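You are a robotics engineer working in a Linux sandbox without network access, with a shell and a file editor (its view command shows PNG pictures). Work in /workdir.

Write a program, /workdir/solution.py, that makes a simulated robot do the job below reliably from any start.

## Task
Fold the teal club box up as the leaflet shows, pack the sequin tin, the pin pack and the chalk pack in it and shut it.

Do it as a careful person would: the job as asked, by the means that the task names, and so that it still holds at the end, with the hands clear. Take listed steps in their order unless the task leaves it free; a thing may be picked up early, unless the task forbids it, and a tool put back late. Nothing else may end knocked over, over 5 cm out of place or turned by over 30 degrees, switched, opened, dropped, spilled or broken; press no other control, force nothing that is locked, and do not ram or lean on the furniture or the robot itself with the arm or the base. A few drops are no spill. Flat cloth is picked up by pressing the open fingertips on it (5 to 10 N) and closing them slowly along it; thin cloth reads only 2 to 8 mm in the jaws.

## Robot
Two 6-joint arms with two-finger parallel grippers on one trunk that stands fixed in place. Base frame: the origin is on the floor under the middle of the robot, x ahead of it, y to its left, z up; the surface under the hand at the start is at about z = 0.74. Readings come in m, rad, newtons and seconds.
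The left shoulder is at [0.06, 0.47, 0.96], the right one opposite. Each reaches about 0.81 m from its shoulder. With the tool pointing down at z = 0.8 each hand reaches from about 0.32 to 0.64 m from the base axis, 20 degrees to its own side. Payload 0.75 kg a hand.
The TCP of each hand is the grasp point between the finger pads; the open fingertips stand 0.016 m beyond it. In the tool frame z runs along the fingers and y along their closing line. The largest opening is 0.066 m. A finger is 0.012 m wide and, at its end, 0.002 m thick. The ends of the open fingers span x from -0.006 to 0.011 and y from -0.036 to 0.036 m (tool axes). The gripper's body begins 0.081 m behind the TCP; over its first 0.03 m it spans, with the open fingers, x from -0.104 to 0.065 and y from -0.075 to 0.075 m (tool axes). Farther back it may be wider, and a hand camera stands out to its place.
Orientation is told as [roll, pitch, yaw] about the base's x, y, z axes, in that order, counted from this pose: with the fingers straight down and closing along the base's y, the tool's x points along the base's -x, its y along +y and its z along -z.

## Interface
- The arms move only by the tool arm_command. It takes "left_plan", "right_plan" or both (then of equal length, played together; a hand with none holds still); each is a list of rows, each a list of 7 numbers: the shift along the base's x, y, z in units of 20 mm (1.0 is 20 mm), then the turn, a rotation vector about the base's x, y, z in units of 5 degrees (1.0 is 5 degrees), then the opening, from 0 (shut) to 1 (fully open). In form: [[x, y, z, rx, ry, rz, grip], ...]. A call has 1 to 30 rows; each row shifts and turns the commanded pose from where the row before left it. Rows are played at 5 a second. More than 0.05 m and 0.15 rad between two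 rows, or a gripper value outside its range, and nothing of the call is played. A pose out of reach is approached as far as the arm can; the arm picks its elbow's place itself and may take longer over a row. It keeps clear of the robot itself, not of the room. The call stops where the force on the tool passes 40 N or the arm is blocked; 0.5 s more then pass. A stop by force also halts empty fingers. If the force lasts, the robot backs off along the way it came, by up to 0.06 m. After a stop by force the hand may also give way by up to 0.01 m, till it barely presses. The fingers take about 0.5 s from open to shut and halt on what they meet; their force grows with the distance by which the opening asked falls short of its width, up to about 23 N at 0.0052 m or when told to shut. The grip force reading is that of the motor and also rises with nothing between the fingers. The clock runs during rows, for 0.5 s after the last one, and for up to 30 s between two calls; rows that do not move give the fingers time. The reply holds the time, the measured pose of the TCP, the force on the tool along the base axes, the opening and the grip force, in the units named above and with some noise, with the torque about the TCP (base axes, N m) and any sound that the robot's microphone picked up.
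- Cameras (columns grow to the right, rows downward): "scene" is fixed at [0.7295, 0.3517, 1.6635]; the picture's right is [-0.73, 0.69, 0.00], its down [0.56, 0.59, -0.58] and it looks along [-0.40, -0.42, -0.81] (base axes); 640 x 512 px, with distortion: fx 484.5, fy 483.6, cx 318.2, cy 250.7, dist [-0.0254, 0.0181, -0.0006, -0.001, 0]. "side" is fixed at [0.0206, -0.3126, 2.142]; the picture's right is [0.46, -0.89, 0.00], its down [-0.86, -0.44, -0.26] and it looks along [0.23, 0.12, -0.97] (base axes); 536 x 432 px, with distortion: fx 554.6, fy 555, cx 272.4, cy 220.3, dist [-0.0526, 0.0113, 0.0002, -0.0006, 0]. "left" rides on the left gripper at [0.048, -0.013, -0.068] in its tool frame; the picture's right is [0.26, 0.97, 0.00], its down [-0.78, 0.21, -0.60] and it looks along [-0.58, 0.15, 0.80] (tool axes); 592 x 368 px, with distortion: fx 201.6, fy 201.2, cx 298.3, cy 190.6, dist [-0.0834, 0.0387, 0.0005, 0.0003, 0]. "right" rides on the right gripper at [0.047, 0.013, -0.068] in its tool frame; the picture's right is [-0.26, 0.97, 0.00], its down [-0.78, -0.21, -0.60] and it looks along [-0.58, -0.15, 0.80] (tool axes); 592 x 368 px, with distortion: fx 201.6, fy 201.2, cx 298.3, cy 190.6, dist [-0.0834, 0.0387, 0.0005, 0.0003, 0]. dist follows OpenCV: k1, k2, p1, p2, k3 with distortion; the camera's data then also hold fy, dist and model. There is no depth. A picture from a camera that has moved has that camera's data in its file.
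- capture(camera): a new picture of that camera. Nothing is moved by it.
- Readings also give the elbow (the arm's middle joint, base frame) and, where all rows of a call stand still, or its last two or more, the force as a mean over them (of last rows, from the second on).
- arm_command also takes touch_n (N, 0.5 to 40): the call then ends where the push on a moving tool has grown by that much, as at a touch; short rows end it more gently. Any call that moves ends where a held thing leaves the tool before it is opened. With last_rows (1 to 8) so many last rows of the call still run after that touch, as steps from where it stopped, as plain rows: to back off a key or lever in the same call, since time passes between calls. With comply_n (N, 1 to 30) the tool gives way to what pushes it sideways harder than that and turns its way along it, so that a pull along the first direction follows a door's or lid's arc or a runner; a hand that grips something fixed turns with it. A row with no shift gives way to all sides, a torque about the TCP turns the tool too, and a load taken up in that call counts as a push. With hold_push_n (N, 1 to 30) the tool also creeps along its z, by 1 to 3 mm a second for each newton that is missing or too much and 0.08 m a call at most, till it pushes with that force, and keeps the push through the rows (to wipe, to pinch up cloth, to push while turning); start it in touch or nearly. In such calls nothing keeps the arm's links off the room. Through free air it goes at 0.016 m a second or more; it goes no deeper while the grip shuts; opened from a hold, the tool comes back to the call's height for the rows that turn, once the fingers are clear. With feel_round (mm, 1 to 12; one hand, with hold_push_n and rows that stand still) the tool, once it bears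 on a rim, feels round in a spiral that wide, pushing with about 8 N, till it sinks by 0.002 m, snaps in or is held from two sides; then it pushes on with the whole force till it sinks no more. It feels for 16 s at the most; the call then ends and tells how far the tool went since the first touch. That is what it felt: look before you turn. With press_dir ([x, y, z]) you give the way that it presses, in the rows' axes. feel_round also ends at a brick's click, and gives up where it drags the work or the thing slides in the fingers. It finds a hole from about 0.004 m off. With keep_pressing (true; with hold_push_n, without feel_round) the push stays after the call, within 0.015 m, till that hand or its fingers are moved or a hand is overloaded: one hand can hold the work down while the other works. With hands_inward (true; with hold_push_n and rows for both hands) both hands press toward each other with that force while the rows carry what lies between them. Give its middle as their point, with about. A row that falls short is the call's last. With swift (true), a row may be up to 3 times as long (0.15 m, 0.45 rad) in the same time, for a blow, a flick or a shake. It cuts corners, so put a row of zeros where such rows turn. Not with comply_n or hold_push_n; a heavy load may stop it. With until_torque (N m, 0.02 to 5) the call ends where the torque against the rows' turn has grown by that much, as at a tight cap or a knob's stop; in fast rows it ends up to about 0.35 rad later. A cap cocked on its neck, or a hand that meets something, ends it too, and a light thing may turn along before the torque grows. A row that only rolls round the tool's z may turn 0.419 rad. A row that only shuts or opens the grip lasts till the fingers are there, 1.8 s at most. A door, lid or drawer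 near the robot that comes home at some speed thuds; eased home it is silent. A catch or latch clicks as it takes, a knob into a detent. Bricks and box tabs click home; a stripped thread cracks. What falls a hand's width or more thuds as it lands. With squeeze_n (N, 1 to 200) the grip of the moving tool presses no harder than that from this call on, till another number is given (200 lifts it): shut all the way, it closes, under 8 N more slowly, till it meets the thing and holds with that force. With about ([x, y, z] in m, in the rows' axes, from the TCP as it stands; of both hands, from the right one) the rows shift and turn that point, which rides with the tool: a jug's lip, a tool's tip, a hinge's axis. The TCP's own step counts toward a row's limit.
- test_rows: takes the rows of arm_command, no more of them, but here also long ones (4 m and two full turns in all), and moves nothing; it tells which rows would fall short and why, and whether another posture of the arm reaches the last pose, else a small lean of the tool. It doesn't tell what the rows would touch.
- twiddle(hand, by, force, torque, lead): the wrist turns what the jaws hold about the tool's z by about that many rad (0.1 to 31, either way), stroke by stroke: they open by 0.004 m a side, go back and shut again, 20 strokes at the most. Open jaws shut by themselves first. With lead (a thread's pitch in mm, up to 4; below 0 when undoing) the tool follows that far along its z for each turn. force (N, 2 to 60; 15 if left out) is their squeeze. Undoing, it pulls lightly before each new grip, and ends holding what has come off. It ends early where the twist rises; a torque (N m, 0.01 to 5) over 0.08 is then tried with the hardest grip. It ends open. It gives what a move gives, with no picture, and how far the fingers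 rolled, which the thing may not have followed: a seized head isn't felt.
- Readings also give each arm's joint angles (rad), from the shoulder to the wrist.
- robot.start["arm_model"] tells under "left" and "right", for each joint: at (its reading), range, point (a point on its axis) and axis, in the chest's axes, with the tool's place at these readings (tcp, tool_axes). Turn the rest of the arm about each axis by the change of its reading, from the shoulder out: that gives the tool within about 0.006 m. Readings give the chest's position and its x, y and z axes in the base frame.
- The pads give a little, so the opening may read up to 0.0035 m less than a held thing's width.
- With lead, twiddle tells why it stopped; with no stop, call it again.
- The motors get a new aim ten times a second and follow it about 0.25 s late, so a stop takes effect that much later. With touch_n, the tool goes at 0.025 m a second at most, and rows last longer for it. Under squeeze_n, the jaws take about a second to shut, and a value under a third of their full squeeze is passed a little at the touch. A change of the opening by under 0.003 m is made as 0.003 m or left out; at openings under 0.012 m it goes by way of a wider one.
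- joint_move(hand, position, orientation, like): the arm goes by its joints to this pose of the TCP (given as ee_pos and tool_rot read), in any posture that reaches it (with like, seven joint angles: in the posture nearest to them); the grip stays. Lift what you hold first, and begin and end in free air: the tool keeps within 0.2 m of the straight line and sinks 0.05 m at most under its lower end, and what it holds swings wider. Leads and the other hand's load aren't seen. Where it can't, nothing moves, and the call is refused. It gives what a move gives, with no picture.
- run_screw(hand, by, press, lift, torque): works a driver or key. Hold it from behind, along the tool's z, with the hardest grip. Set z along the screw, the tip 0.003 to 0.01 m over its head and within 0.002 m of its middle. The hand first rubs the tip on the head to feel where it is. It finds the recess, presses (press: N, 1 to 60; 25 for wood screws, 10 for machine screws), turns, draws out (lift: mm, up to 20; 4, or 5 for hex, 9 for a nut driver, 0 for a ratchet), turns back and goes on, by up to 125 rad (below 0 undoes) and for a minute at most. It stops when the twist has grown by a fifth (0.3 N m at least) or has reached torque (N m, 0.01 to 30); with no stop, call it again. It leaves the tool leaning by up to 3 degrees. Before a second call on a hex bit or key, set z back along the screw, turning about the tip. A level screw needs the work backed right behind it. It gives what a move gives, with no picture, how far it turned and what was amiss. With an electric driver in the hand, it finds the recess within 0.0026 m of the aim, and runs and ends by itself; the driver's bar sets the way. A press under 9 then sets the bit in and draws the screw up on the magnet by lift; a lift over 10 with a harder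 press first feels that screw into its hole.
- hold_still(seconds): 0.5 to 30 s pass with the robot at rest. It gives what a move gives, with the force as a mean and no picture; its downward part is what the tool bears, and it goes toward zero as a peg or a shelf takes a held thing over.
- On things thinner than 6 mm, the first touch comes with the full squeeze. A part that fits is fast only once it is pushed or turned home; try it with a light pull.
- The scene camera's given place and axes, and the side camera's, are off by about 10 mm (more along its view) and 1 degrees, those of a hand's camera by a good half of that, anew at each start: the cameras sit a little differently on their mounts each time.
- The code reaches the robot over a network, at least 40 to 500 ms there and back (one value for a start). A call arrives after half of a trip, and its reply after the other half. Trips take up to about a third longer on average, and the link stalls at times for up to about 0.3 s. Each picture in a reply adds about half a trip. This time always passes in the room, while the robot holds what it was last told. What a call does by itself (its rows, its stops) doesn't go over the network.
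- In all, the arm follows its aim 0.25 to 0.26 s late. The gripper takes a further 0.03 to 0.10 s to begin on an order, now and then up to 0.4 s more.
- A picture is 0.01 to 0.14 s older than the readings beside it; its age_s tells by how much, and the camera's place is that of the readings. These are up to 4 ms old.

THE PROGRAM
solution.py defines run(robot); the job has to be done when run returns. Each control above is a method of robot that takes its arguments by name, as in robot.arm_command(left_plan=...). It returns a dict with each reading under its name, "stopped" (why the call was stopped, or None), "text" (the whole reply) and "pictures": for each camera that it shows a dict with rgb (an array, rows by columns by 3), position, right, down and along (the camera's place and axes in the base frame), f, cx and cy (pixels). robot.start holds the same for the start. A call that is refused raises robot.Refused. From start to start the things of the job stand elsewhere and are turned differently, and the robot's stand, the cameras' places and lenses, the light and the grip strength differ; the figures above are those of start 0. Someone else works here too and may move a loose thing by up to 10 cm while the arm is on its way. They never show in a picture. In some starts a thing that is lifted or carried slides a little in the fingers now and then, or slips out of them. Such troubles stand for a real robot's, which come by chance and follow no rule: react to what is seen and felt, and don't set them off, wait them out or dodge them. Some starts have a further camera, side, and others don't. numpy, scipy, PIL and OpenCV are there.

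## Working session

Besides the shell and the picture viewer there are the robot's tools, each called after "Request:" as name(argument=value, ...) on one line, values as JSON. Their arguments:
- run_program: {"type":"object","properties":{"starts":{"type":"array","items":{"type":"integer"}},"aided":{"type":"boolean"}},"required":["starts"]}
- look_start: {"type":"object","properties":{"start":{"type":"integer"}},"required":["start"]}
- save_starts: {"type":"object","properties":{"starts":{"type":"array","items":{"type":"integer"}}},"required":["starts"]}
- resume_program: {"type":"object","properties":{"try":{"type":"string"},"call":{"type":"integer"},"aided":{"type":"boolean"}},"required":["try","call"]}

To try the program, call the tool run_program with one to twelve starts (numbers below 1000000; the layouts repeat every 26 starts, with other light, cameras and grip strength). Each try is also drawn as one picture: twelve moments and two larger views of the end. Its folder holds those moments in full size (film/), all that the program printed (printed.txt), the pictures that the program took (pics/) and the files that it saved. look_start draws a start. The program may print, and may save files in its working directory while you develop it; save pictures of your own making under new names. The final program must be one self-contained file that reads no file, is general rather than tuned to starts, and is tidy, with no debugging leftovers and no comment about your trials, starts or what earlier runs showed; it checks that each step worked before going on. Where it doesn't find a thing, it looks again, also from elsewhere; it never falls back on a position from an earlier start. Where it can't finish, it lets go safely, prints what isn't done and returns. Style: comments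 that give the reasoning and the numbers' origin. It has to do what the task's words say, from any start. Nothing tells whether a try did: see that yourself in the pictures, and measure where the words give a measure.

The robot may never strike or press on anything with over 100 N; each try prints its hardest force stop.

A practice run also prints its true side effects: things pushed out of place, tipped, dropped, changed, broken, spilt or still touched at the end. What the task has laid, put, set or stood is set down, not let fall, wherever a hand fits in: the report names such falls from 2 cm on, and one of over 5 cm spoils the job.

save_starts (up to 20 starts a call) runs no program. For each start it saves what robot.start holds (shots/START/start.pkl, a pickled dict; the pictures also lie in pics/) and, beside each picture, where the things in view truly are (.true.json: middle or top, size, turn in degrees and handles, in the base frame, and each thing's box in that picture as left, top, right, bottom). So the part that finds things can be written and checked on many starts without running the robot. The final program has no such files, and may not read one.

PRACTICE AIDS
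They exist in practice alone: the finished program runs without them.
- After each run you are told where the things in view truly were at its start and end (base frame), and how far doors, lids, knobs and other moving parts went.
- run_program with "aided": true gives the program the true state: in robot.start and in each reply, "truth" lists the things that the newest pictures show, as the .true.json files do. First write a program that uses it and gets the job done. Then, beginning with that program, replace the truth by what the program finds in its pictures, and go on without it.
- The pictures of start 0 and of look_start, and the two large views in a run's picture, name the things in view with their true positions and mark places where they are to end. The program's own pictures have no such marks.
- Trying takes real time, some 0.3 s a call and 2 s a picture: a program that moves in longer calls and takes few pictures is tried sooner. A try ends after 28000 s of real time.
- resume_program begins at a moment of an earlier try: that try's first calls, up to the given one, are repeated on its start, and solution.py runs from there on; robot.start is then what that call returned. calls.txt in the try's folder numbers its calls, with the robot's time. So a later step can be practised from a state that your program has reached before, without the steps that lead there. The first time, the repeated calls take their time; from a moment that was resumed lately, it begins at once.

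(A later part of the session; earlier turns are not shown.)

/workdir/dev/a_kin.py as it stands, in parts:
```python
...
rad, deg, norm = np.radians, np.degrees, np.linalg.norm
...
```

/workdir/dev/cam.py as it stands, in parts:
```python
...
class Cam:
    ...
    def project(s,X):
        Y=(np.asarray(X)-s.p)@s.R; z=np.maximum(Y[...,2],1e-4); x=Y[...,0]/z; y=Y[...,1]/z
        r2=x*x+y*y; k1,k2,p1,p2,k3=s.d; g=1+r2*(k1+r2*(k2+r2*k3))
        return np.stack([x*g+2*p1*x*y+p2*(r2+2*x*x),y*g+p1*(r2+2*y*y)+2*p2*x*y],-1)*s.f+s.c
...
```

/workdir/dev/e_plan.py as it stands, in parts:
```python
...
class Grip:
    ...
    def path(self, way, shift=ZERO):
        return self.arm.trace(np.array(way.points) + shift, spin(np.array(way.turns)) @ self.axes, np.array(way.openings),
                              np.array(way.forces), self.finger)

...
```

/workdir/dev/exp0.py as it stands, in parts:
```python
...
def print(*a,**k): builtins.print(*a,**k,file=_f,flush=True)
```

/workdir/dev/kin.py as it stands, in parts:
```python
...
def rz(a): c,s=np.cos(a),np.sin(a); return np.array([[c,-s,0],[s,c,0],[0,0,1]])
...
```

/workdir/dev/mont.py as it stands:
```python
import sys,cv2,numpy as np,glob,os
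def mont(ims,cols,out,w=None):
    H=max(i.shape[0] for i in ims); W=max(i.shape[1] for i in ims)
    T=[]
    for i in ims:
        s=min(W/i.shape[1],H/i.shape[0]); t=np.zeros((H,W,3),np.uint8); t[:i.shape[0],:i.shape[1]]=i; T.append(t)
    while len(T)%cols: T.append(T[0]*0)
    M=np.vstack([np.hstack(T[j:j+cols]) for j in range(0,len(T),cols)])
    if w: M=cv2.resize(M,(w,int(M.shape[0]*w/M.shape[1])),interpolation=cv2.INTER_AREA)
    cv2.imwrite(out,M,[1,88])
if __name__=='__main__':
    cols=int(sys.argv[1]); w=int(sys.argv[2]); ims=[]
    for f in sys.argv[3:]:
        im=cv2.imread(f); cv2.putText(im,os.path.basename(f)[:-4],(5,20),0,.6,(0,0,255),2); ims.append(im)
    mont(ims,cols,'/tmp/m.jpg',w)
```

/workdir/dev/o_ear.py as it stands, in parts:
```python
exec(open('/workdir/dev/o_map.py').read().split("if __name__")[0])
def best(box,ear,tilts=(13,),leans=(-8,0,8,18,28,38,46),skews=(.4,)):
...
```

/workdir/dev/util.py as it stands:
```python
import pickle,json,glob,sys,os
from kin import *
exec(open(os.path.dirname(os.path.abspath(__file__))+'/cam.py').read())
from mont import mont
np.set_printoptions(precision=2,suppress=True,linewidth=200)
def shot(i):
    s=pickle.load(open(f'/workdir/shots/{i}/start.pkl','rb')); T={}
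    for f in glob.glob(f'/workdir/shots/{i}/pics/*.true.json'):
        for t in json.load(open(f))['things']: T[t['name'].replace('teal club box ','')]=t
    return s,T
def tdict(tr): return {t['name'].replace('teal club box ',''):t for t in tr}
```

View /tmp/m.jpg

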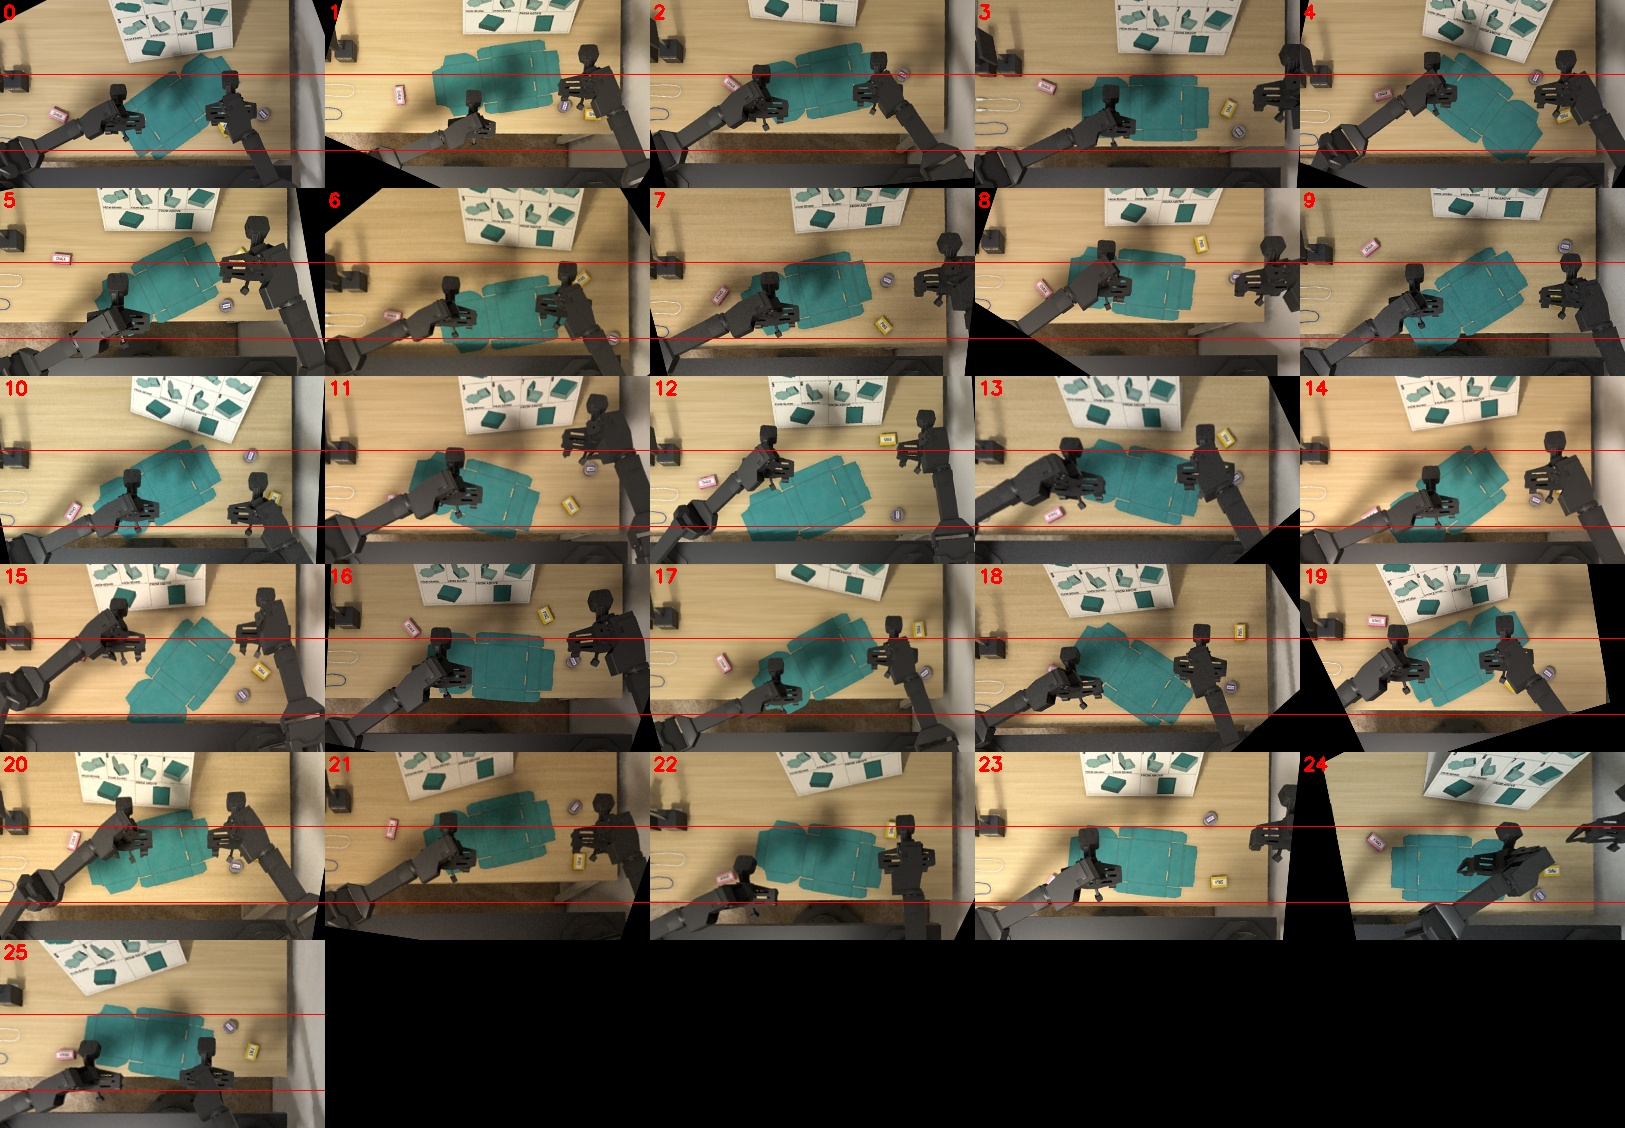

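```bash
cd /workdir; cat dev/box0.py | cut -c1-200; cat dev/cal2.py | cut -c1-220; ls runs/011_start23 runs/011_start23/pics | head -40; cat dev/cam.py
```

```text
TH=.003
def _mirror(poly): return [(-x,y) for x,y in poly[::-1]]
def _sym(half): return half+_mirror(half)
_side=[(86.5,-78.3),(134.5,-78.3),(134.5,78.3),(86.5,78.3)]
_fear=[(88.5,-78.3),(88.5,-137),(122.5,-137),(133,-118),(133,-78.3)]
_bear=[(88.5,78.3),(133,78.3),(133,113),(122.5,132),(88.5,132)]
_wing=[(82,132.5),(91,140),(101,150),(112,162),(121,177),(121,261),(82,276.5)]
PANELS={'base':(None,None,None,_sym([(86.5,-81.6),(86.5,81.6)])),
 'sideR':('base',(86.5,0),(0,-1),_side),'sideL':('base',(-86.5,0),(0,1),_mirror(_side)),
 'fearR':('sideR',(0,-78.3),(-1,0),_fear),'fearL':('sideL',(0,-78.3),(-1,0),_mirror(_fear)),
 'bearR':('sideR',(0,78.3),(1,0),_bear),'bearL':('sideL',(0,78.3),(1,0),_mirror(_bear)),
 'front':('base',(0,-81.6),(-1,0),_sym([(85,-129.6),(85,-81.6)])),
 'top':('front',(0,-129.6),(-1,0),_sym([(83,-136.4),(83,-129.6)])),
 'inner':('top',(0,-136.4),(-1,0),_sym([(30,-182.5),(32,-185),(63,-185),(65,-182.5),(81.5,-182.5),(81.5,-136.4)])),
 'back':('base',(0,81.6),(1,0),_sym([(85,81.6),(85,129.6)])),
 'lid':('back',(0,129.6),(1,0),_sym([(82,129.6),(82,282.5)])),
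 'wingR':('lid',(82,0),(0,-1),_wing),'wingL':('lid',(-82,0),(0,1),_mirror(_wing)),
 'flap':('lid',(0,282.5),(1,0),_sym([(77,282.5),(65,322)]))}
TRUE={'sideR':'right side','sideL':'left side','fearR':'right front ear','fearL':'left front ear','bearR':'right back ear','bearL':'left back ear','front':'front wall','top':'wall top','inner':'inner 
from util import *
from scipy.optimize import least_squares
D=pickle.load(open('/tmp/cal1.pkl','rb'))
def grav(q):
    # horizontal lever arms (m) of elbow, wrist, tool middle
    a=q[1]+UO; e=UA*np.sin(a); fa=FA*np.sin(q[1]+q[2])
    R=ry(q[1]+q[2]-np.pi/2)@rx(q[3]); ax3=R[:,0]; ax4=R[:,1]; t=(R@ry(q[4]))[:,0]*.11
    m_u,m_f,m_t=.8,.7,.9; g=np.array([0,0,-9.81])
    t4=np.cross(t,m_t*g)
    t2=9.81*(m_f*fa*.55+m_t*(fa+t[0])); t1=t2+9.81*(m_u*e*.7+(m_f+m_t)*e)
    return np.array([0,t1,t2,t4@ax3,t4@ax4,0])
for s,(b,rows) in D.items():
  for h in SH:
    R_=[r for r in rows if r['h']==h and r['n']>60 and r['med']<.4 and np.linalg.norm(r['pc']-r['p0'])<.04]
    # nominal mount
    r=R_[0]; mp=r['R'].T@(r['p0']-r['p']); mR=r['R'].T@r['R0']
    cams=[Cam(r['pic']) for r in R_]
    qs=[]
    for r in R_:
        q=ik(h,r['p'],r['R']); qs.append(q)
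    o=np.array([*b['centre'][:2],.7415])
    for mode in ('off','off+grav','off+grav+lag'):
        def pose(x,i):
            q=qs[i]+x[:6]
            if 'grav' in mode: q=q+grav(qs[i])*np.r_[0,x[15:19],0]
            if 'lag' in mode:
                qc=ik(h,*R_[i]['cmd']); q=q+np.tanh((qc-qs[i])/.005)*x[19:25]
            return fk(h,q)
        def cam(x,i):
            p,R=pose(x,i); c=cams[i]; c.p=p+R@(mp+x[6:9]); c.R=R@rot(x[9:12])@mR; return c
        def res(x):
            out=[]
            for i,r in enumerate(R_):
                X,t,n=r['obs']; X=(X-o)@rz(x[14]).T+o+[x[12],x[13],0]
                out.append(np.sum((cam(x,i).project(X[::3])-t[::3])*n[::3],1))
            return np.concatenate(out+[x[:6]/.03,x[6:9]/.006,x[9:12]/.015,x[12:14]/.0004,[x[14]/.005],x[15:19]/.02,x[19:25]/.005])
        so=least_squares(res,np.zeros(25),loss='soft_l1',f_scale=1,x_scale=.01); x=so.x; e=res(x)[:-25]
        print(s,h,mode,len(R_),'rms px',np.sqrt(np.mean(e**2)).round(2),'med',np.median(abs(e)).round(2),'dq',deg(x[:6]).round(1),'mount',(x[6:9]*1000).round(1),deg(x[9:12]).round(1),'g',deg(x[15:19]).round(2),'bl',deg(x
runs/011_start23:
calls.txt
film
film.png
log.pkl
out.txt
pics
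printed.txt
solution.py

runs/011_start23/pics:
000_left.json
000_left.png
000_right.json
000_right.png
000_scene.json
000_scene.png
000_side.json
000_side.png
001_scene.json
001_scene.png
005_scene.json
005_scene.png
006_side.json
006_side.png
007_left.json
007_left.png
008_right.json
008_right.png
011_right.json
011_right.png
015_right.json
015_right.png
018_right.json
018_right.png
020_right.json
020_right.png
023_right.json
023_right.png
027_right.json
import cv2
class Cam:
    def __init__(s,pic):
        s.rgb=np.asarray(pic['rgb']); s.p=np.array(pic['position'],float)
        u,_,vt=np.linalg.svd(np.array([pic['right'],pic['down'],pic['along']],float).T); s.R=u@vt
        s.f=np.array([pic['f'],pic.get('fy',pic['f'])]); s.c=np.array([pic['cx'],pic['cy']]); s.d=np.array(pic.get('dist',np.zeros(5)),float)
    def project(s,X):
        Y=(np.asarray(X)-s.p)@s.R; z=np.maximum(Y[...,2],1e-4); x=Y[...,0]/z; y=Y[...,1]/z
        r2=x*x+y*y; k1,k2,p1,p2,k3=s.d; g=1+r2*(k1+r2*(k2+r2*k3))
        return np.stack([x*g+2*p1*x*y+p2*(r2+2*x*x),y*g+p1*(r2+2*y*y)+2*p2*x*y],-1)*s.f+s.c
    def rays(s,uv):
        uv=np.asarray(uv,float).reshape(-1,1,2)
        n=cv2.undistortPointsIter(uv,np.array([[s.f[0],0,s.c[0]],[0,s.f[1],s.c[1]],[0,0,1]]),s.d,None,None,(3,30,1e-6)).reshape(-1,2)
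        return np.c_[n,np.ones(len(n))]@s.R.T
    def on_plane(s,uv,z):
        d=s.rays(uv); return s.p+d*((z-s.p[2])/d[:,2])[:,None]
```

```bash
cd /workdir/dev; cat util.py cal1.py | cut -c1-250; cat > /tmp/slot.py <<'E'
import sys; sys.path.insert(0,'/workdir/dev')
from util import *
D=pickle.load(open('/tmp/cal1.pkl','rb'))
outs=[]
for s,(b,rows) in D.items():
    for r in rows:
        if r['n']>60 and r['med']<.4:
            c=Cam(r['pic']); c.p=r['pc']; c.R=r['Rc']
            o=np.array([*b['centre'][:2],.743]); R=rz(np.radians(b['yaw']))
            slot=o+R@np.array([.047,-.075,0]); d=np.linalg.norm(slot-c.p); uv=c.project(slot)
            if 40<uv[0]<550 and 20<uv[1]<250: outs.append((d,s,c,o,R))
outs.sort(key=lambda e:e[0]); ims=[]
for d,s,c,o,R in outs[:4]:
    X,Y=np.meshgrid(np.arange(15,100,.1),np.arange(-60,-92,-.1)); P=o+np.stack([X,Y,0*X],-1)*.001@R.T; uv=c.project(P).astype(np.float32)
    im=cv2.remap(c.rgb[...,::-1].copy(),uv[...,0],uv[...,1],cv2.INTER_CUBIC)
    for y in (-70,-75,-80,-85): cv2.line(im,(0,int((-60-y)*10)),(90,int((-60-y)*10)),(0,0,255)); cv2.putText(im,str(y),(5,int((-60-y)*10)-2),0,.5,(0,0,255))
    print(d,s,(c.p-o)@R*1000); ims.append(im)
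cv2.imwrite('/tmp/m.jpg',np.vstack([np.hstack(ims[:2]),np.hstack(ims[2:])]))
E
python3 /tmp/slot.py
```

```text
import pickle,json,glob,sys,os
from kin import *
exec(open(os.path.dirname(os.path.abspath(__file__))+'/cam.py').read())
from mont import mont
np.set_printoptions(precision=2,suppress=True,linewidth=200)
def shot(i):
    s=pickle.load(open(f'/workdir/shots/{i}/start.pkl','rb')); T={}
    for f in glob.glob(f'/workdir/shots/{i}/pics/*.true.json'):
        for t in json.load(open(f))['things']: T[t['name'].replace('teal club box ','')]=t
    return s,T
def tdict(tr): return {t['name'].replace('teal club box ',''):t for t in tr}
from util import *
exec(open('box0.py').read()); exec(open('outl_lib.py').read())
out={}
for s in (11,12,23):
    L=pickle.load(open(f'../runs/011_start{s}/log.pkl','rb')); b=None; rows=[]; cmd=None
    for e in L:
        if e[0]=='go': cmd=e[1]
        if e[0]=='cap':
            T=tdict(e[3] or [])
            if b is None: b=T['teal club box']
            if e[1] in('left','right'):
                c=Cam(e[2]); p0,R0=c.p.copy(),c.R.copy()
                try: x,ok,mm,sc,er=fit(c,b,iters=(40,30,20,10,6,4,3,3))
                except Exception as ex: print('fail',ex); continue
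                h=e[1]; q=joints_of(e[4],h); p,R=pose_of(e[4],h)
                Rc=rot(x[3:]); d=p0+x[:3]+Rc@(p-p0)-p
                print(s,h,ok.sum(),round(np.median(abs(er)),2),'q',deg(q).round(),'dTCP',(d*1000).round(1),'drot',deg(x[3:]).round(1),'lag',((p-cmd[h][0])*1000).round(1))
                rows.append(dict(h=h,q=q,p=p,R=R,p0=p0,R0=R0,pc=c.p.copy(),Rc=c.R.copy(),n=ok.sum(),med=np.median(abs(er)),cmd=cmd[h],F=e[4][h+'_force'],pic=e[2],obs=fit.last))
    out[s]=(b,rows)
pickle.dump(out,open('/tmp/cal1.pkl','wb'))
0.14961386488344558 23 [ 80.91 -36.02 140.41]
0.1507361547790878 11 [124.68 -72.21 129.15]
0.17877282553816906 12 [-16.23 -40.86 163.69]
0.17997103616907298 12 [-19.31 -63.77 166.93]
```

View /tmp/m.jpg

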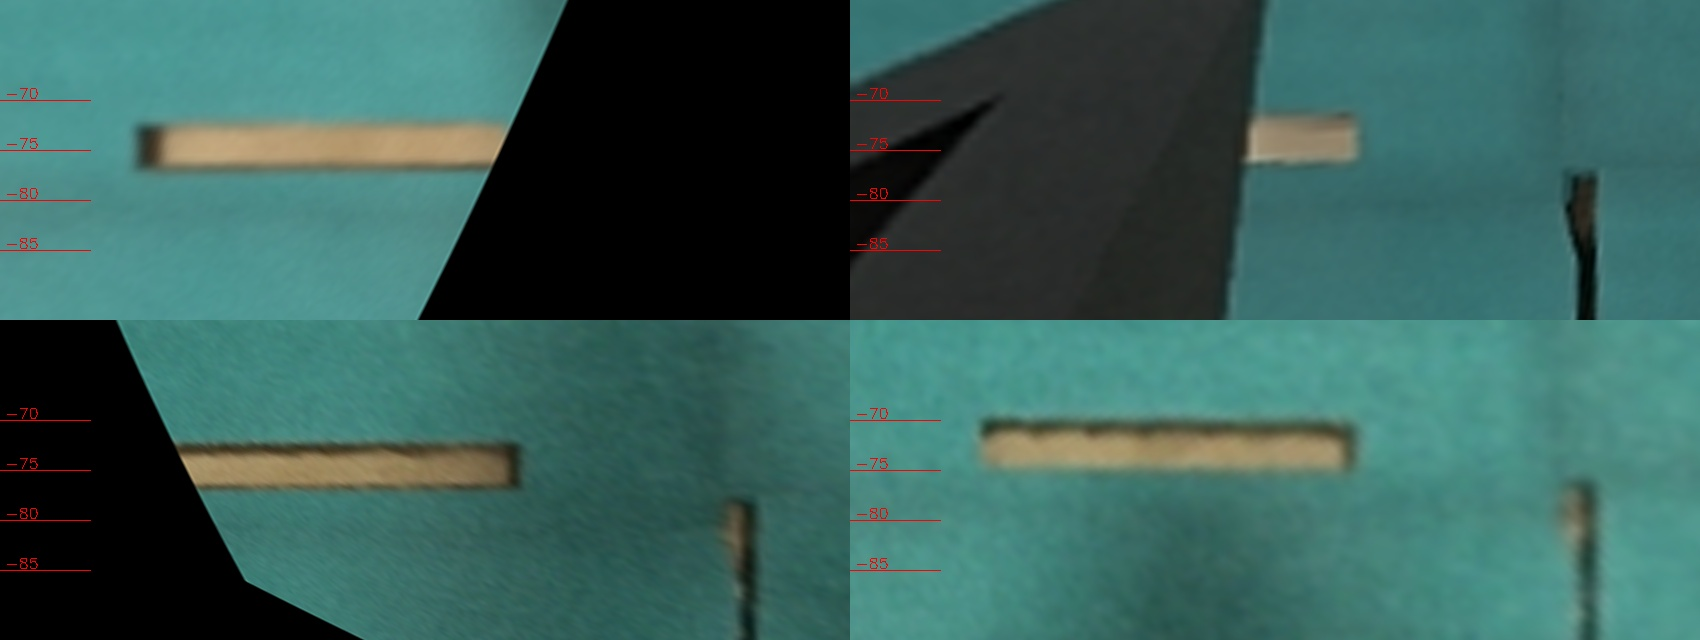

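```bash
cd /workdir; ls; ls dev; wc -l dev/*.py; cat dev/b.sh
```

```text
__pycache__
dev
pics
runs
shots
solution.py
start0
a_kin.py
arms0.py
b.sh
b_rig.py
box0.py
c_box.py
cal1.py
cal2.py
cam.py
e_plan.py
exp0.py
f_hands.py
g_fold.py
grip1.py
k1.py
kin.py
lag1.py
lag2.py
lag3.py
lay.py
mont.py
o_ear.py
o_map.py
o_map2.py
o_map3.py
o_stiff.py
old
out.txt
outl.py
outl_lib.py
t5.py
t6.py
t7.py
t_job.py
util.py
x_dbg.py
  161 dev/a_kin.py
   35 dev/arms0.py
  157 dev/b_rig.py
   19 dev/box0.py
   92 dev/c_box.py
   20 dev/cal1.py
   38 dev/cal2.py
   16 dev/cam.py
  142 dev/e_plan.py
   23 dev/exp0.py
  171 dev/f_hands.py
  232 dev/g_fold.py
   20 dev/grip1.py
   15 dev/k1.py
   36 dev/kin.py
   10 dev/lag1.py
   19 dev/lag2.py
   13 dev/lag3.py
   11 dev/lay.py
   15 dev/mont.py
   18 dev/o_ear.py
   15 dev/o_map.py
   20 dev/o_map2.py
   11 dev/o_map3.py
   16 dev/o_stiff.py
   55 dev/outl.py
   40 dev/outl_lib.py
    4 dev/t5.py
   16 dev/t6.py
   20 dev/t7.py
   12 dev/t_job.py
   11 dev/util.py
   50 dev/x_dbg.py
 1533 total
#!/bin/sh
cd /workdir/dev; cat a_kin.py b_rig.py c_box.py e_plan.py f_hands.py g_fold.py x_dbg.py "$@" > ../solution.py; python3 -m pyflakes ../solution.py 2>/dev/null | head; python3 -m py_compile ../solution.py
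```

```bash
cd /workdir/dev; cat a_kin.py b_rig.py
```

```text
import cv2
import numpy as np
from scipy.ndimage import map_coordinates
from scipy.optimize import least_squares
from scipy.spatial.distance import cdist
from scipy.spatial.transform import Rotation

rad, deg, norm = np.radians, np.degrees, np.linalg.norm
MM = 1e-3
UP, ZERO = np.array([0., 0., 1.]), np.zeros(3)
TABLE = 0.74


def vec(*values):
    return np.array(values, float)


def unit(v):
    return v / (norm(v, axis=-1, keepdims=True) + 1e-12)


def spin(rotation_vector):
    return Rotation.from_rotvec(rotation_vector).as_matrix()


def turn_between(first, second):
    """The rotation vector, in base axes, that takes the first orientation to the second."""
    return Rotation.from_matrix(second @ np.swapaxes(first, -1, -2)).as_rotvec()


def about(axis, angle):
    """Rotation matrices about the coordinate axis 0, 1 or 2, for an array of angles."""
    i, j = (axis + 1) % 3, (axis + 2) % 3
    matrix = np.zeros(np.shape(angle) + (3, 3))
    matrix[..., axis, axis] = 1
    matrix[..., i, i] = matrix[..., j, j] = np.cos(angle)
    matrix[..., j, i] = np.sin(angle)
    matrix[..., i, j] = -np.sin(angle)
    return matrix


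def steps(first, last, step):
    """Evenly spaced values from first to last, both included, at most step apart."""
    return np.linspace(first, last, int(np.ceil(np.abs(np.subtract(last, first)).max() / step - 1e-9)) + 1)


def tool_axes(pointing, closing):
    """Tool orientation with the fingers along pointing and the jaws' line nearest to closing."""
    z = unit(pointing)
    y = unit(closing - z * (z @ closing))
    return np.column_stack([np.cross(y, z), y, z])


def level(azimuth):
    return vec(np.cos(rad(azimuth)), np.sin(rad(azimuth)), 0)


def leaning(heading, tilt):
    """The direction that is tilt degrees off straight down, toward the level direction heading."""
    return unit(heading * vec(1, 1, 0)) * np.sin(rad(tilt)) - UP * np.cos(rad(tilt))


# ---------------------------------------------------------------- the arms

# Link lengths and joint ranges as robot.start["arm_model"] gives them.
UPPER_ARM, ELBOW_OFFSET, FOREARM, TOOL = np.hypot(.3, .06), np.arctan2(.06, .3), .3, .1997
JOINT_LOW = vec(-3.054, -1.815, .035, -3.054, -1.833, -3.054)
JOINT_HIGH = vec(3.054, 1.2217, 3.107, 3.054, 2.199, 3.054)
FLANGE = np.array([[0, 0, 1.], [0, 1, 0], [-1, 0, 0]])
DOWN = np.diag([-1., 1, -1])
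FULL_OPENING = .0659
FINGERTIP = vec(.0025, 0, .016)
TIP_HALF = vec(.0066, .0023)
# A finger's corners at its tip and 36 mm behind it, from the tip of its pad.
FINGER_CORNERS = np.array([[x, y, z] for xs, ys, z in (((-6.6, 6.6), (0, 2), 0), ((-17.5, 12.5), (0, 16), -36))
                           for x in xs for y in ys]) * MM

# The servos: stiffness (N m / rad), the band in which friction holds a joint (rad),
# and the sag for each N m of the arm's own weight (rad).
STIFFNESS = vec(74, 220, 245, 62, 88, 12)
DEAD_BAND = rad([.22, .15, .33, .12, .1, .33])
LOAD_BAND = rad([0, .09, 0, 0, 0, 0])
SAG = rad([0, .14, .15, .6, .5, 0])

# The gripper as balls (x, y, z, radius; mm, tool axes). A finger's y counts from its pad.
FINGER_BALLS = np.array([[2, 2, 11, 4], [2, 4, 0, 7], [1, 8, -18, 11], [-9, 13, -40, 13], [12, 13, -40, 13],
                         [-13, 15, -60, 16], [16, 15, -58, 17]]) * MM
BODY_BALLS = np.array([[-2, y, -88, 21] for y in (-58, -29, 0, 29, 58)]
                      + [[-5, 0, -117, 31], [0, 0, -160, 32], [0, 0, -200, 30], [53, 0, -84, 22],
                         [-50, 0, -123, 15], [-87, -9, -116, 29], [-87, 9, -116, 29]]) * MM
LINK_SHARES = np.linspace(.15, 1, 7)[:, None]
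BALL_RADII = np.r_[FINGER_BALLS[:, 3], FINGER_BALLS[:, 3], BODY_BALLS[:, 3], [.03] * 7, [.04] * 7]
FINGERS, TIPS = np.arange(len(BALL_RADII)) < 2 * len(FINGER_BALLS), BALL_RADII < .012


class Chain:
    """Kinematics of one arm. The left arm is the right one's mirror image. All work on arrays of poses."""

    def __init__(self, name):
        self.name = name
        self.mirror = vec(1, -1 if name == 'left' else 1, 1)
        self.shoulder = vec(.06, -.47, .96) * self.mirror

    def links(self, q):
        """Elbow, wrist, TCP and tool axes for the joint angles q."""
        q = np.moveaxis(np.asarray(q), -1, 0)
        waist = about(2, q[0])
        elbow = (waist @ about(1, q[1] + ELBOW_OFFSET))[..., 2] * UPPER_ARM
        axes = waist @ about(1, q[1] + q[2] - np.pi / 2)
        wrist = elbow + axes[..., 0] * FOREARM
        axes = axes @ about(0, q[3]) @ about(1, q[4]) @ about(0, q[5]) @ FLANGE
        places = [p * self.mirror + self.shoulder for p in (elbow, wrist, wrist + axes[..., 2] * TOOL)]
        return *places, axes * np.outer(self.mirror, self.mirror)

    def pose(self, q):
        return self.links(q)[2:]

    def point(self, q, on_tool=FINGERTIP):
        place, axes = self.pose(q)
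        return place + (axes @ np.asarray(on_tool)[..., None])[..., 0]

    def solve(self, place, axes):
        """Joint angles with the elbow up and the wrist bent down; a pose beyond reach gives a straight elbow."""
        axes = axes * np.outer(self.mirror, self.mirror)
        x, y, z = np.moveaxis((place - self.shoulder) * self.mirror - axes[..., 2] * TOOL, -1, 0)
        span = np.clip(np.sqrt(x * x + y * y + z * z), .02, UPPER_ARM + FOREARM - 1e-9)
        q0 = np.arctan2(y, x)
        q1 = (np.arctan2(np.hypot(x, y), z) - ELBOW_OFFSET
              - np.arccos((UPPER_ARM ** 2 + span ** 2 - FOREARM ** 2) / (2 * UPPER_ARM * span)))
        q2 = ELBOW_OFFSET + np.arccos((span ** 2 - UPPER_ARM ** 2 - FOREARM ** 2) / (2 * UPPER_ARM * FOREARM))
        m = np.swapaxes(about(2, q0) @ about(1, q1 + q2 - np.pi / 2), -1, -2) @ axes @ FLANGE.T
        return np.stack([q0, q1, q2, np.arctan2(m[..., 1, 0], -m[..., 2, 0]), np.arccos(np.clip(m[..., 0, 0], -1, 1)),
                         np.arctan2(m[..., 0, 1], m[..., 0, 2])], -1)

    def torques(self, q, force, on_tool=FINGERTIP):
        """Joint torques with which a point of the tool pushes with that force."""
        here = self.point(q, on_tool)
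        return np.stack([np.sum((self.point(q + nudge, on_tool) - here) * force, -1) / 1e-6
                         for nudge in np.eye(6) * 1e-6], -1)

    def weight(self, q):
        """The torques that the arm's own weight puts on the joints; its three links have 0.8, 0.7 and 0.9 kg."""
        def energy(angles):
            elbow, wrist, _, axes = self.links(angles)
            return 9.81 * ((.8 * .7 + .7 * .45) * elbow + (.7 * .55 + .9) * wrist + .9 * .11 * axes[..., 2])[..., 2]
        return np.stack([(energy(q) - energy(q + nudge)) / 1e-6 for nudge in np.eye(6) * 1e-6], -1)

    def balls(self, q, opening):
        """Centres of the balls that stand for the arm, in the order of BALL_RADII."""
        elbow, wrist, place, axes = (a[..., None, :] if a.ndim == np.ndim(q) else a for a in self.links(q))
        finger = FINGER_BALLS[:, :3] + np.asarray(opening)[..., None, None] * vec(0, .5, 0)
        hand = [place + part @ np.swapaxes(axes, -1, -2) for part in (finger, finger * vec(1, -1, 1), BODY_BALLS[:, :3])]
        return np.concatenate(hand + [wrist + LINK_SHARES * (elbow - wrist),
                                      elbow + LINK_SHARES * (self.shoulder - elbow)], -2)


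def joint_room(q):
    """The least room (rad) to a joint's limit, to the straight elbow or to the straight wrist, where control is poor."""
    low = np.maximum(JOINT_LOW, [-9, -9, ELBOW_OFFSET + .17, -2.2, .15, -9])
    high = np.minimum(JOINT_HIGH, [9, 9, 9, 2.2, 9, 9])
    return np.minimum(q - low, high - q).min(-1)


class Trouble(Exception):
    """A step could not be done; the text tells which."""


class Path:
    """What one arm does row by row: its true joint angles, the torques it exerts there, and the jaws' opening."""

    def __init__(self, q, opening, torque=0.):
        self.q = np.atleast_2d(q)
        self.opening = np.broadcast_to(opening, len(self.q))
        self.torque = np.broadcast_to(torque, self.q.shape)

    def __len__(self):
        return len(self.q)

    def __add__(self, other):
        return Path(np.r_[self.q, other.q], np.r_[self.opening, other.opening], np.r_[self.torque, other.torque])

    def __getitem__(self, rows):
        return Path(self.q[rows], self.opening[rows], self.torque[rows])

    def held(self, rows):
        """The same with its last row kept up for so many more."""
        return self[np.minimum(np.arange(len(self) + rows), len(self) - 1)]


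def pad(finger, opening):
    """The tip of the finger on the tool's +y (1) or -y side (-1), or the point between the tips (0)."""
    return FINGERTIP + np.multiply.outer(np.multiply(finger, opening), vec(0, .5, 0))


class Arm(Chain):
    """One arm with what is known of its errors. Its q is the true posture; its aim is in the readings' terms."""

    def __init__(self, name, reading):
        super().__init__(name)
        self.zero = np.zeros(6)       # true joint angles less the readings
        self.mount = np.zeros(6)      # the hand camera's true place and turn less the given ones, in tool axes
        self.read(reading)
        self.aim = self.read_place, DOWN
        self.aim_doubt = vec(1, 0)    # how much of the next miss is put down to the aim's place and to its turn
        self.goal = Path(self.q, FULL_OPENING)
        self.heading = np.zeros(6)    # the way each joint last went, against its friction
        self.trim = np.zeros(6)

    def read(self, reading):
        self.read_place = vec(*reading[self.name + '_ee_pos'])
        self.read_axes = Rotation.from_euler('xyz', reading[self.name + '_tool_rot']).as_matrix() @ DOWN
        self.opening = reading[self.name + '_opening']
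        self.force = vec(*reading[self.name + '_force'])

    @property
    def q(self):
        return self.solve(self.read_place, self.read_axes) + self.zero

    def postures(self, points, axes, opening, finger=0):
        """Joint angles at which a fingertip has its lowest corner at the points."""
        corner = np.abs(axes[..., 2, :2]) @ TIP_HALF[:, None] * UP
        return self.solve(points + corner - (axes @ pad(finger, opening)[..., None])[..., 0], axes)

    def trace(self, points, axes, opening, force=ZERO, finger=0):
        """The path on which a fingertip passes the points and pushes with that force."""
        points = np.atleast_2d(points)
        q = self.postures(points, np.broadcast_to(axes, (len(points), 3, 3)), opening, finger)
        return Path(q, opening, self.torques(q, force, pad(finger, opening)))

    def tip(self, finger=0):
        """Where a fingertip's lowest corner is now."""
        return self.point(self.q, pad(finger, self.opening)) - np.abs(self.pose(self.q)[1][2, :2]) @ TIP_HALF * UP

    def rows(self, path):
        """The rows of arm_command for a path. Each joint is aimed past its goal by its sag, its friction and the
        twist that the wanted torque takes."""
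        aims = []
        for q, change, torque, weight in zip(path.q, np.diff(np.r_[self.goal.q, path.q], axis=0), path.torque,
                                             self.weight(path.q)):
            # In a joint that stands still the friction fades, and the lead against it would turn into a push.
            fading = .3 if torque.any() and np.abs(change).max() < 1e-5 else 1
            self.heading = np.clip(self.heading * fading + change / rad(.08), -1, 1)
            aims.append(q + torque / STIFFNESS + self.heading * (DEAD_BAND + LOAD_BAND * np.abs(weight)) - SAG * weight)
        places, axes = self.pose(aims - self.zero + self.trim)
        places, axes = np.r_[[self.aim[0]], places], np.r_[[self.aim[1]], axes]
        self.aim, self.goal = (places[-1], axes[-1]), path[-1:]
        return np.c_[np.diff(places, axis=0) / .02, deg(turn_between(axes[:-1], axes[1:])) / 5,
                     np.clip(path.opening / FULL_OPENING, 0, 1)]

    def learn_aim(self):
        """The true aim is not told at the start or after a stop. A miss in free air shows how far off ours is."""
        (place, axes), (goal, goal_axes) = self.pose(self.q), self.pose(self.goal.q[-1])
        self.aim = (self.aim[0] + self.aim_doubt[0] * (place - goal),
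                    spin(self.aim_doubt[1] * turn_between(goal_axes, axes)) @ self.aim[1])
        self.aim_doubt = np.maximum(self.aim_doubt / (1 + self.aim_doubt), .08)


class Rig:
    """Both arms."""

    def __init__(self, robot):
        self.robot = robot
        self.reply = robot.start
        self.arms = {name: Arm(name, robot.start) for name in ('left', 'right')}

    def other(self, arm):
        return self.arms['left' if arm.name == 'right' else 'right']

    def take(self, reply):
        self.reply = reply
        for arm in self.arms.values():
            arm.read(reply)

    def play(self, paths, **options):
        """Plays the arms' paths together and tells whether they ran to their end."""
        length = max(map(len, paths.values()))
        plans = {arm: arm.rows(path.held(length - len(path))) for arm, path in paths.items()}
        # A row may go 0.05 m and 0.15 rad, which is 2.5 and 1.72 in its units; longer ones are split.
        parts = np.ceil(np.max([np.maximum(norm(p[:, :3], axis=1) / 2.45, norm(p[:, 3:6], axis=1) / 1.68)
                                for p in plans.values()] + [np.ones(length)], axis=0)).astype(int)
        plans = {arm: np.repeat(np.c_[p[:, :6] / parts[:, None], p[:, 6]], parts, axis=0) for arm, p in plans.items()}
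        for first in range(0, parts.sum(), 30):
            self.take(self.robot.arm_command(**{arm.name + '_plan': plan[first:first + 30].tolist()
                                                for arm, plan in plans.items()}, **options))
            if self.reply['stopped'] or 'out of reach' in self.reply['text']:
                log('STOP', (self.reply['stopped'] or str(odd(self.reply)))[:110])
                for arm in self.arms.values():
                    arm.aim, arm.aim_doubt = (arm.read_place, arm.read_axes), vec(1, 1)
                    arm.goal = Path(arm.q, arm.goal.opening)
                return False
        record(self, paths)
        return True

    def jaws(self, arm, opening, **options):
        """Opens or shuts the jaws with the arm at rest."""
        row = [0] * 6 + [min(opening / FULL_OPENING, 1)]
        self.take(self.robot.arm_command(**{arm.name + '_plan': [row, row]}, **options))
        arm.goal = Path(arm.goal.q, opening, arm.goal.torque)

    def settle(self, arm, within=.6 * MM, tries=3):
        """Brings an arm that is in free air onto its goal."""
        for _ in range(tries):
            miss = arm.goal.q[-1] - arm.q
            if norm(arm.point(arm.goal.q[-1]) - arm.point(arm.q)) < within:
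                break
            # A joint that has to turn back must cross its dead band first.
            back = (np.abs(miss) > rad(.06)) & (miss * arm.heading < 0)
            arm.heading = np.where(back, np.sign(miss), arm.heading)
            arm.trim = arm.trim + np.where(back, -.3, .8) * miss
            self.play({arm: arm.goal})


def swing(first, last, opening, pace=1.):
    """The path straight through joint space; at pace 1 a row turns no joint by more than 0.09 rad, the wrist's roll by
    0.14 rad."""
    rows = np.ceil((np.abs(last - first) / vec(.08, .08, .09, .14, .12, .14)).max() / pace) + 1
    share = np.arange(1, rows + 1)[:, None] / rows
    return Path(first + (last - first) * share, opening)
```

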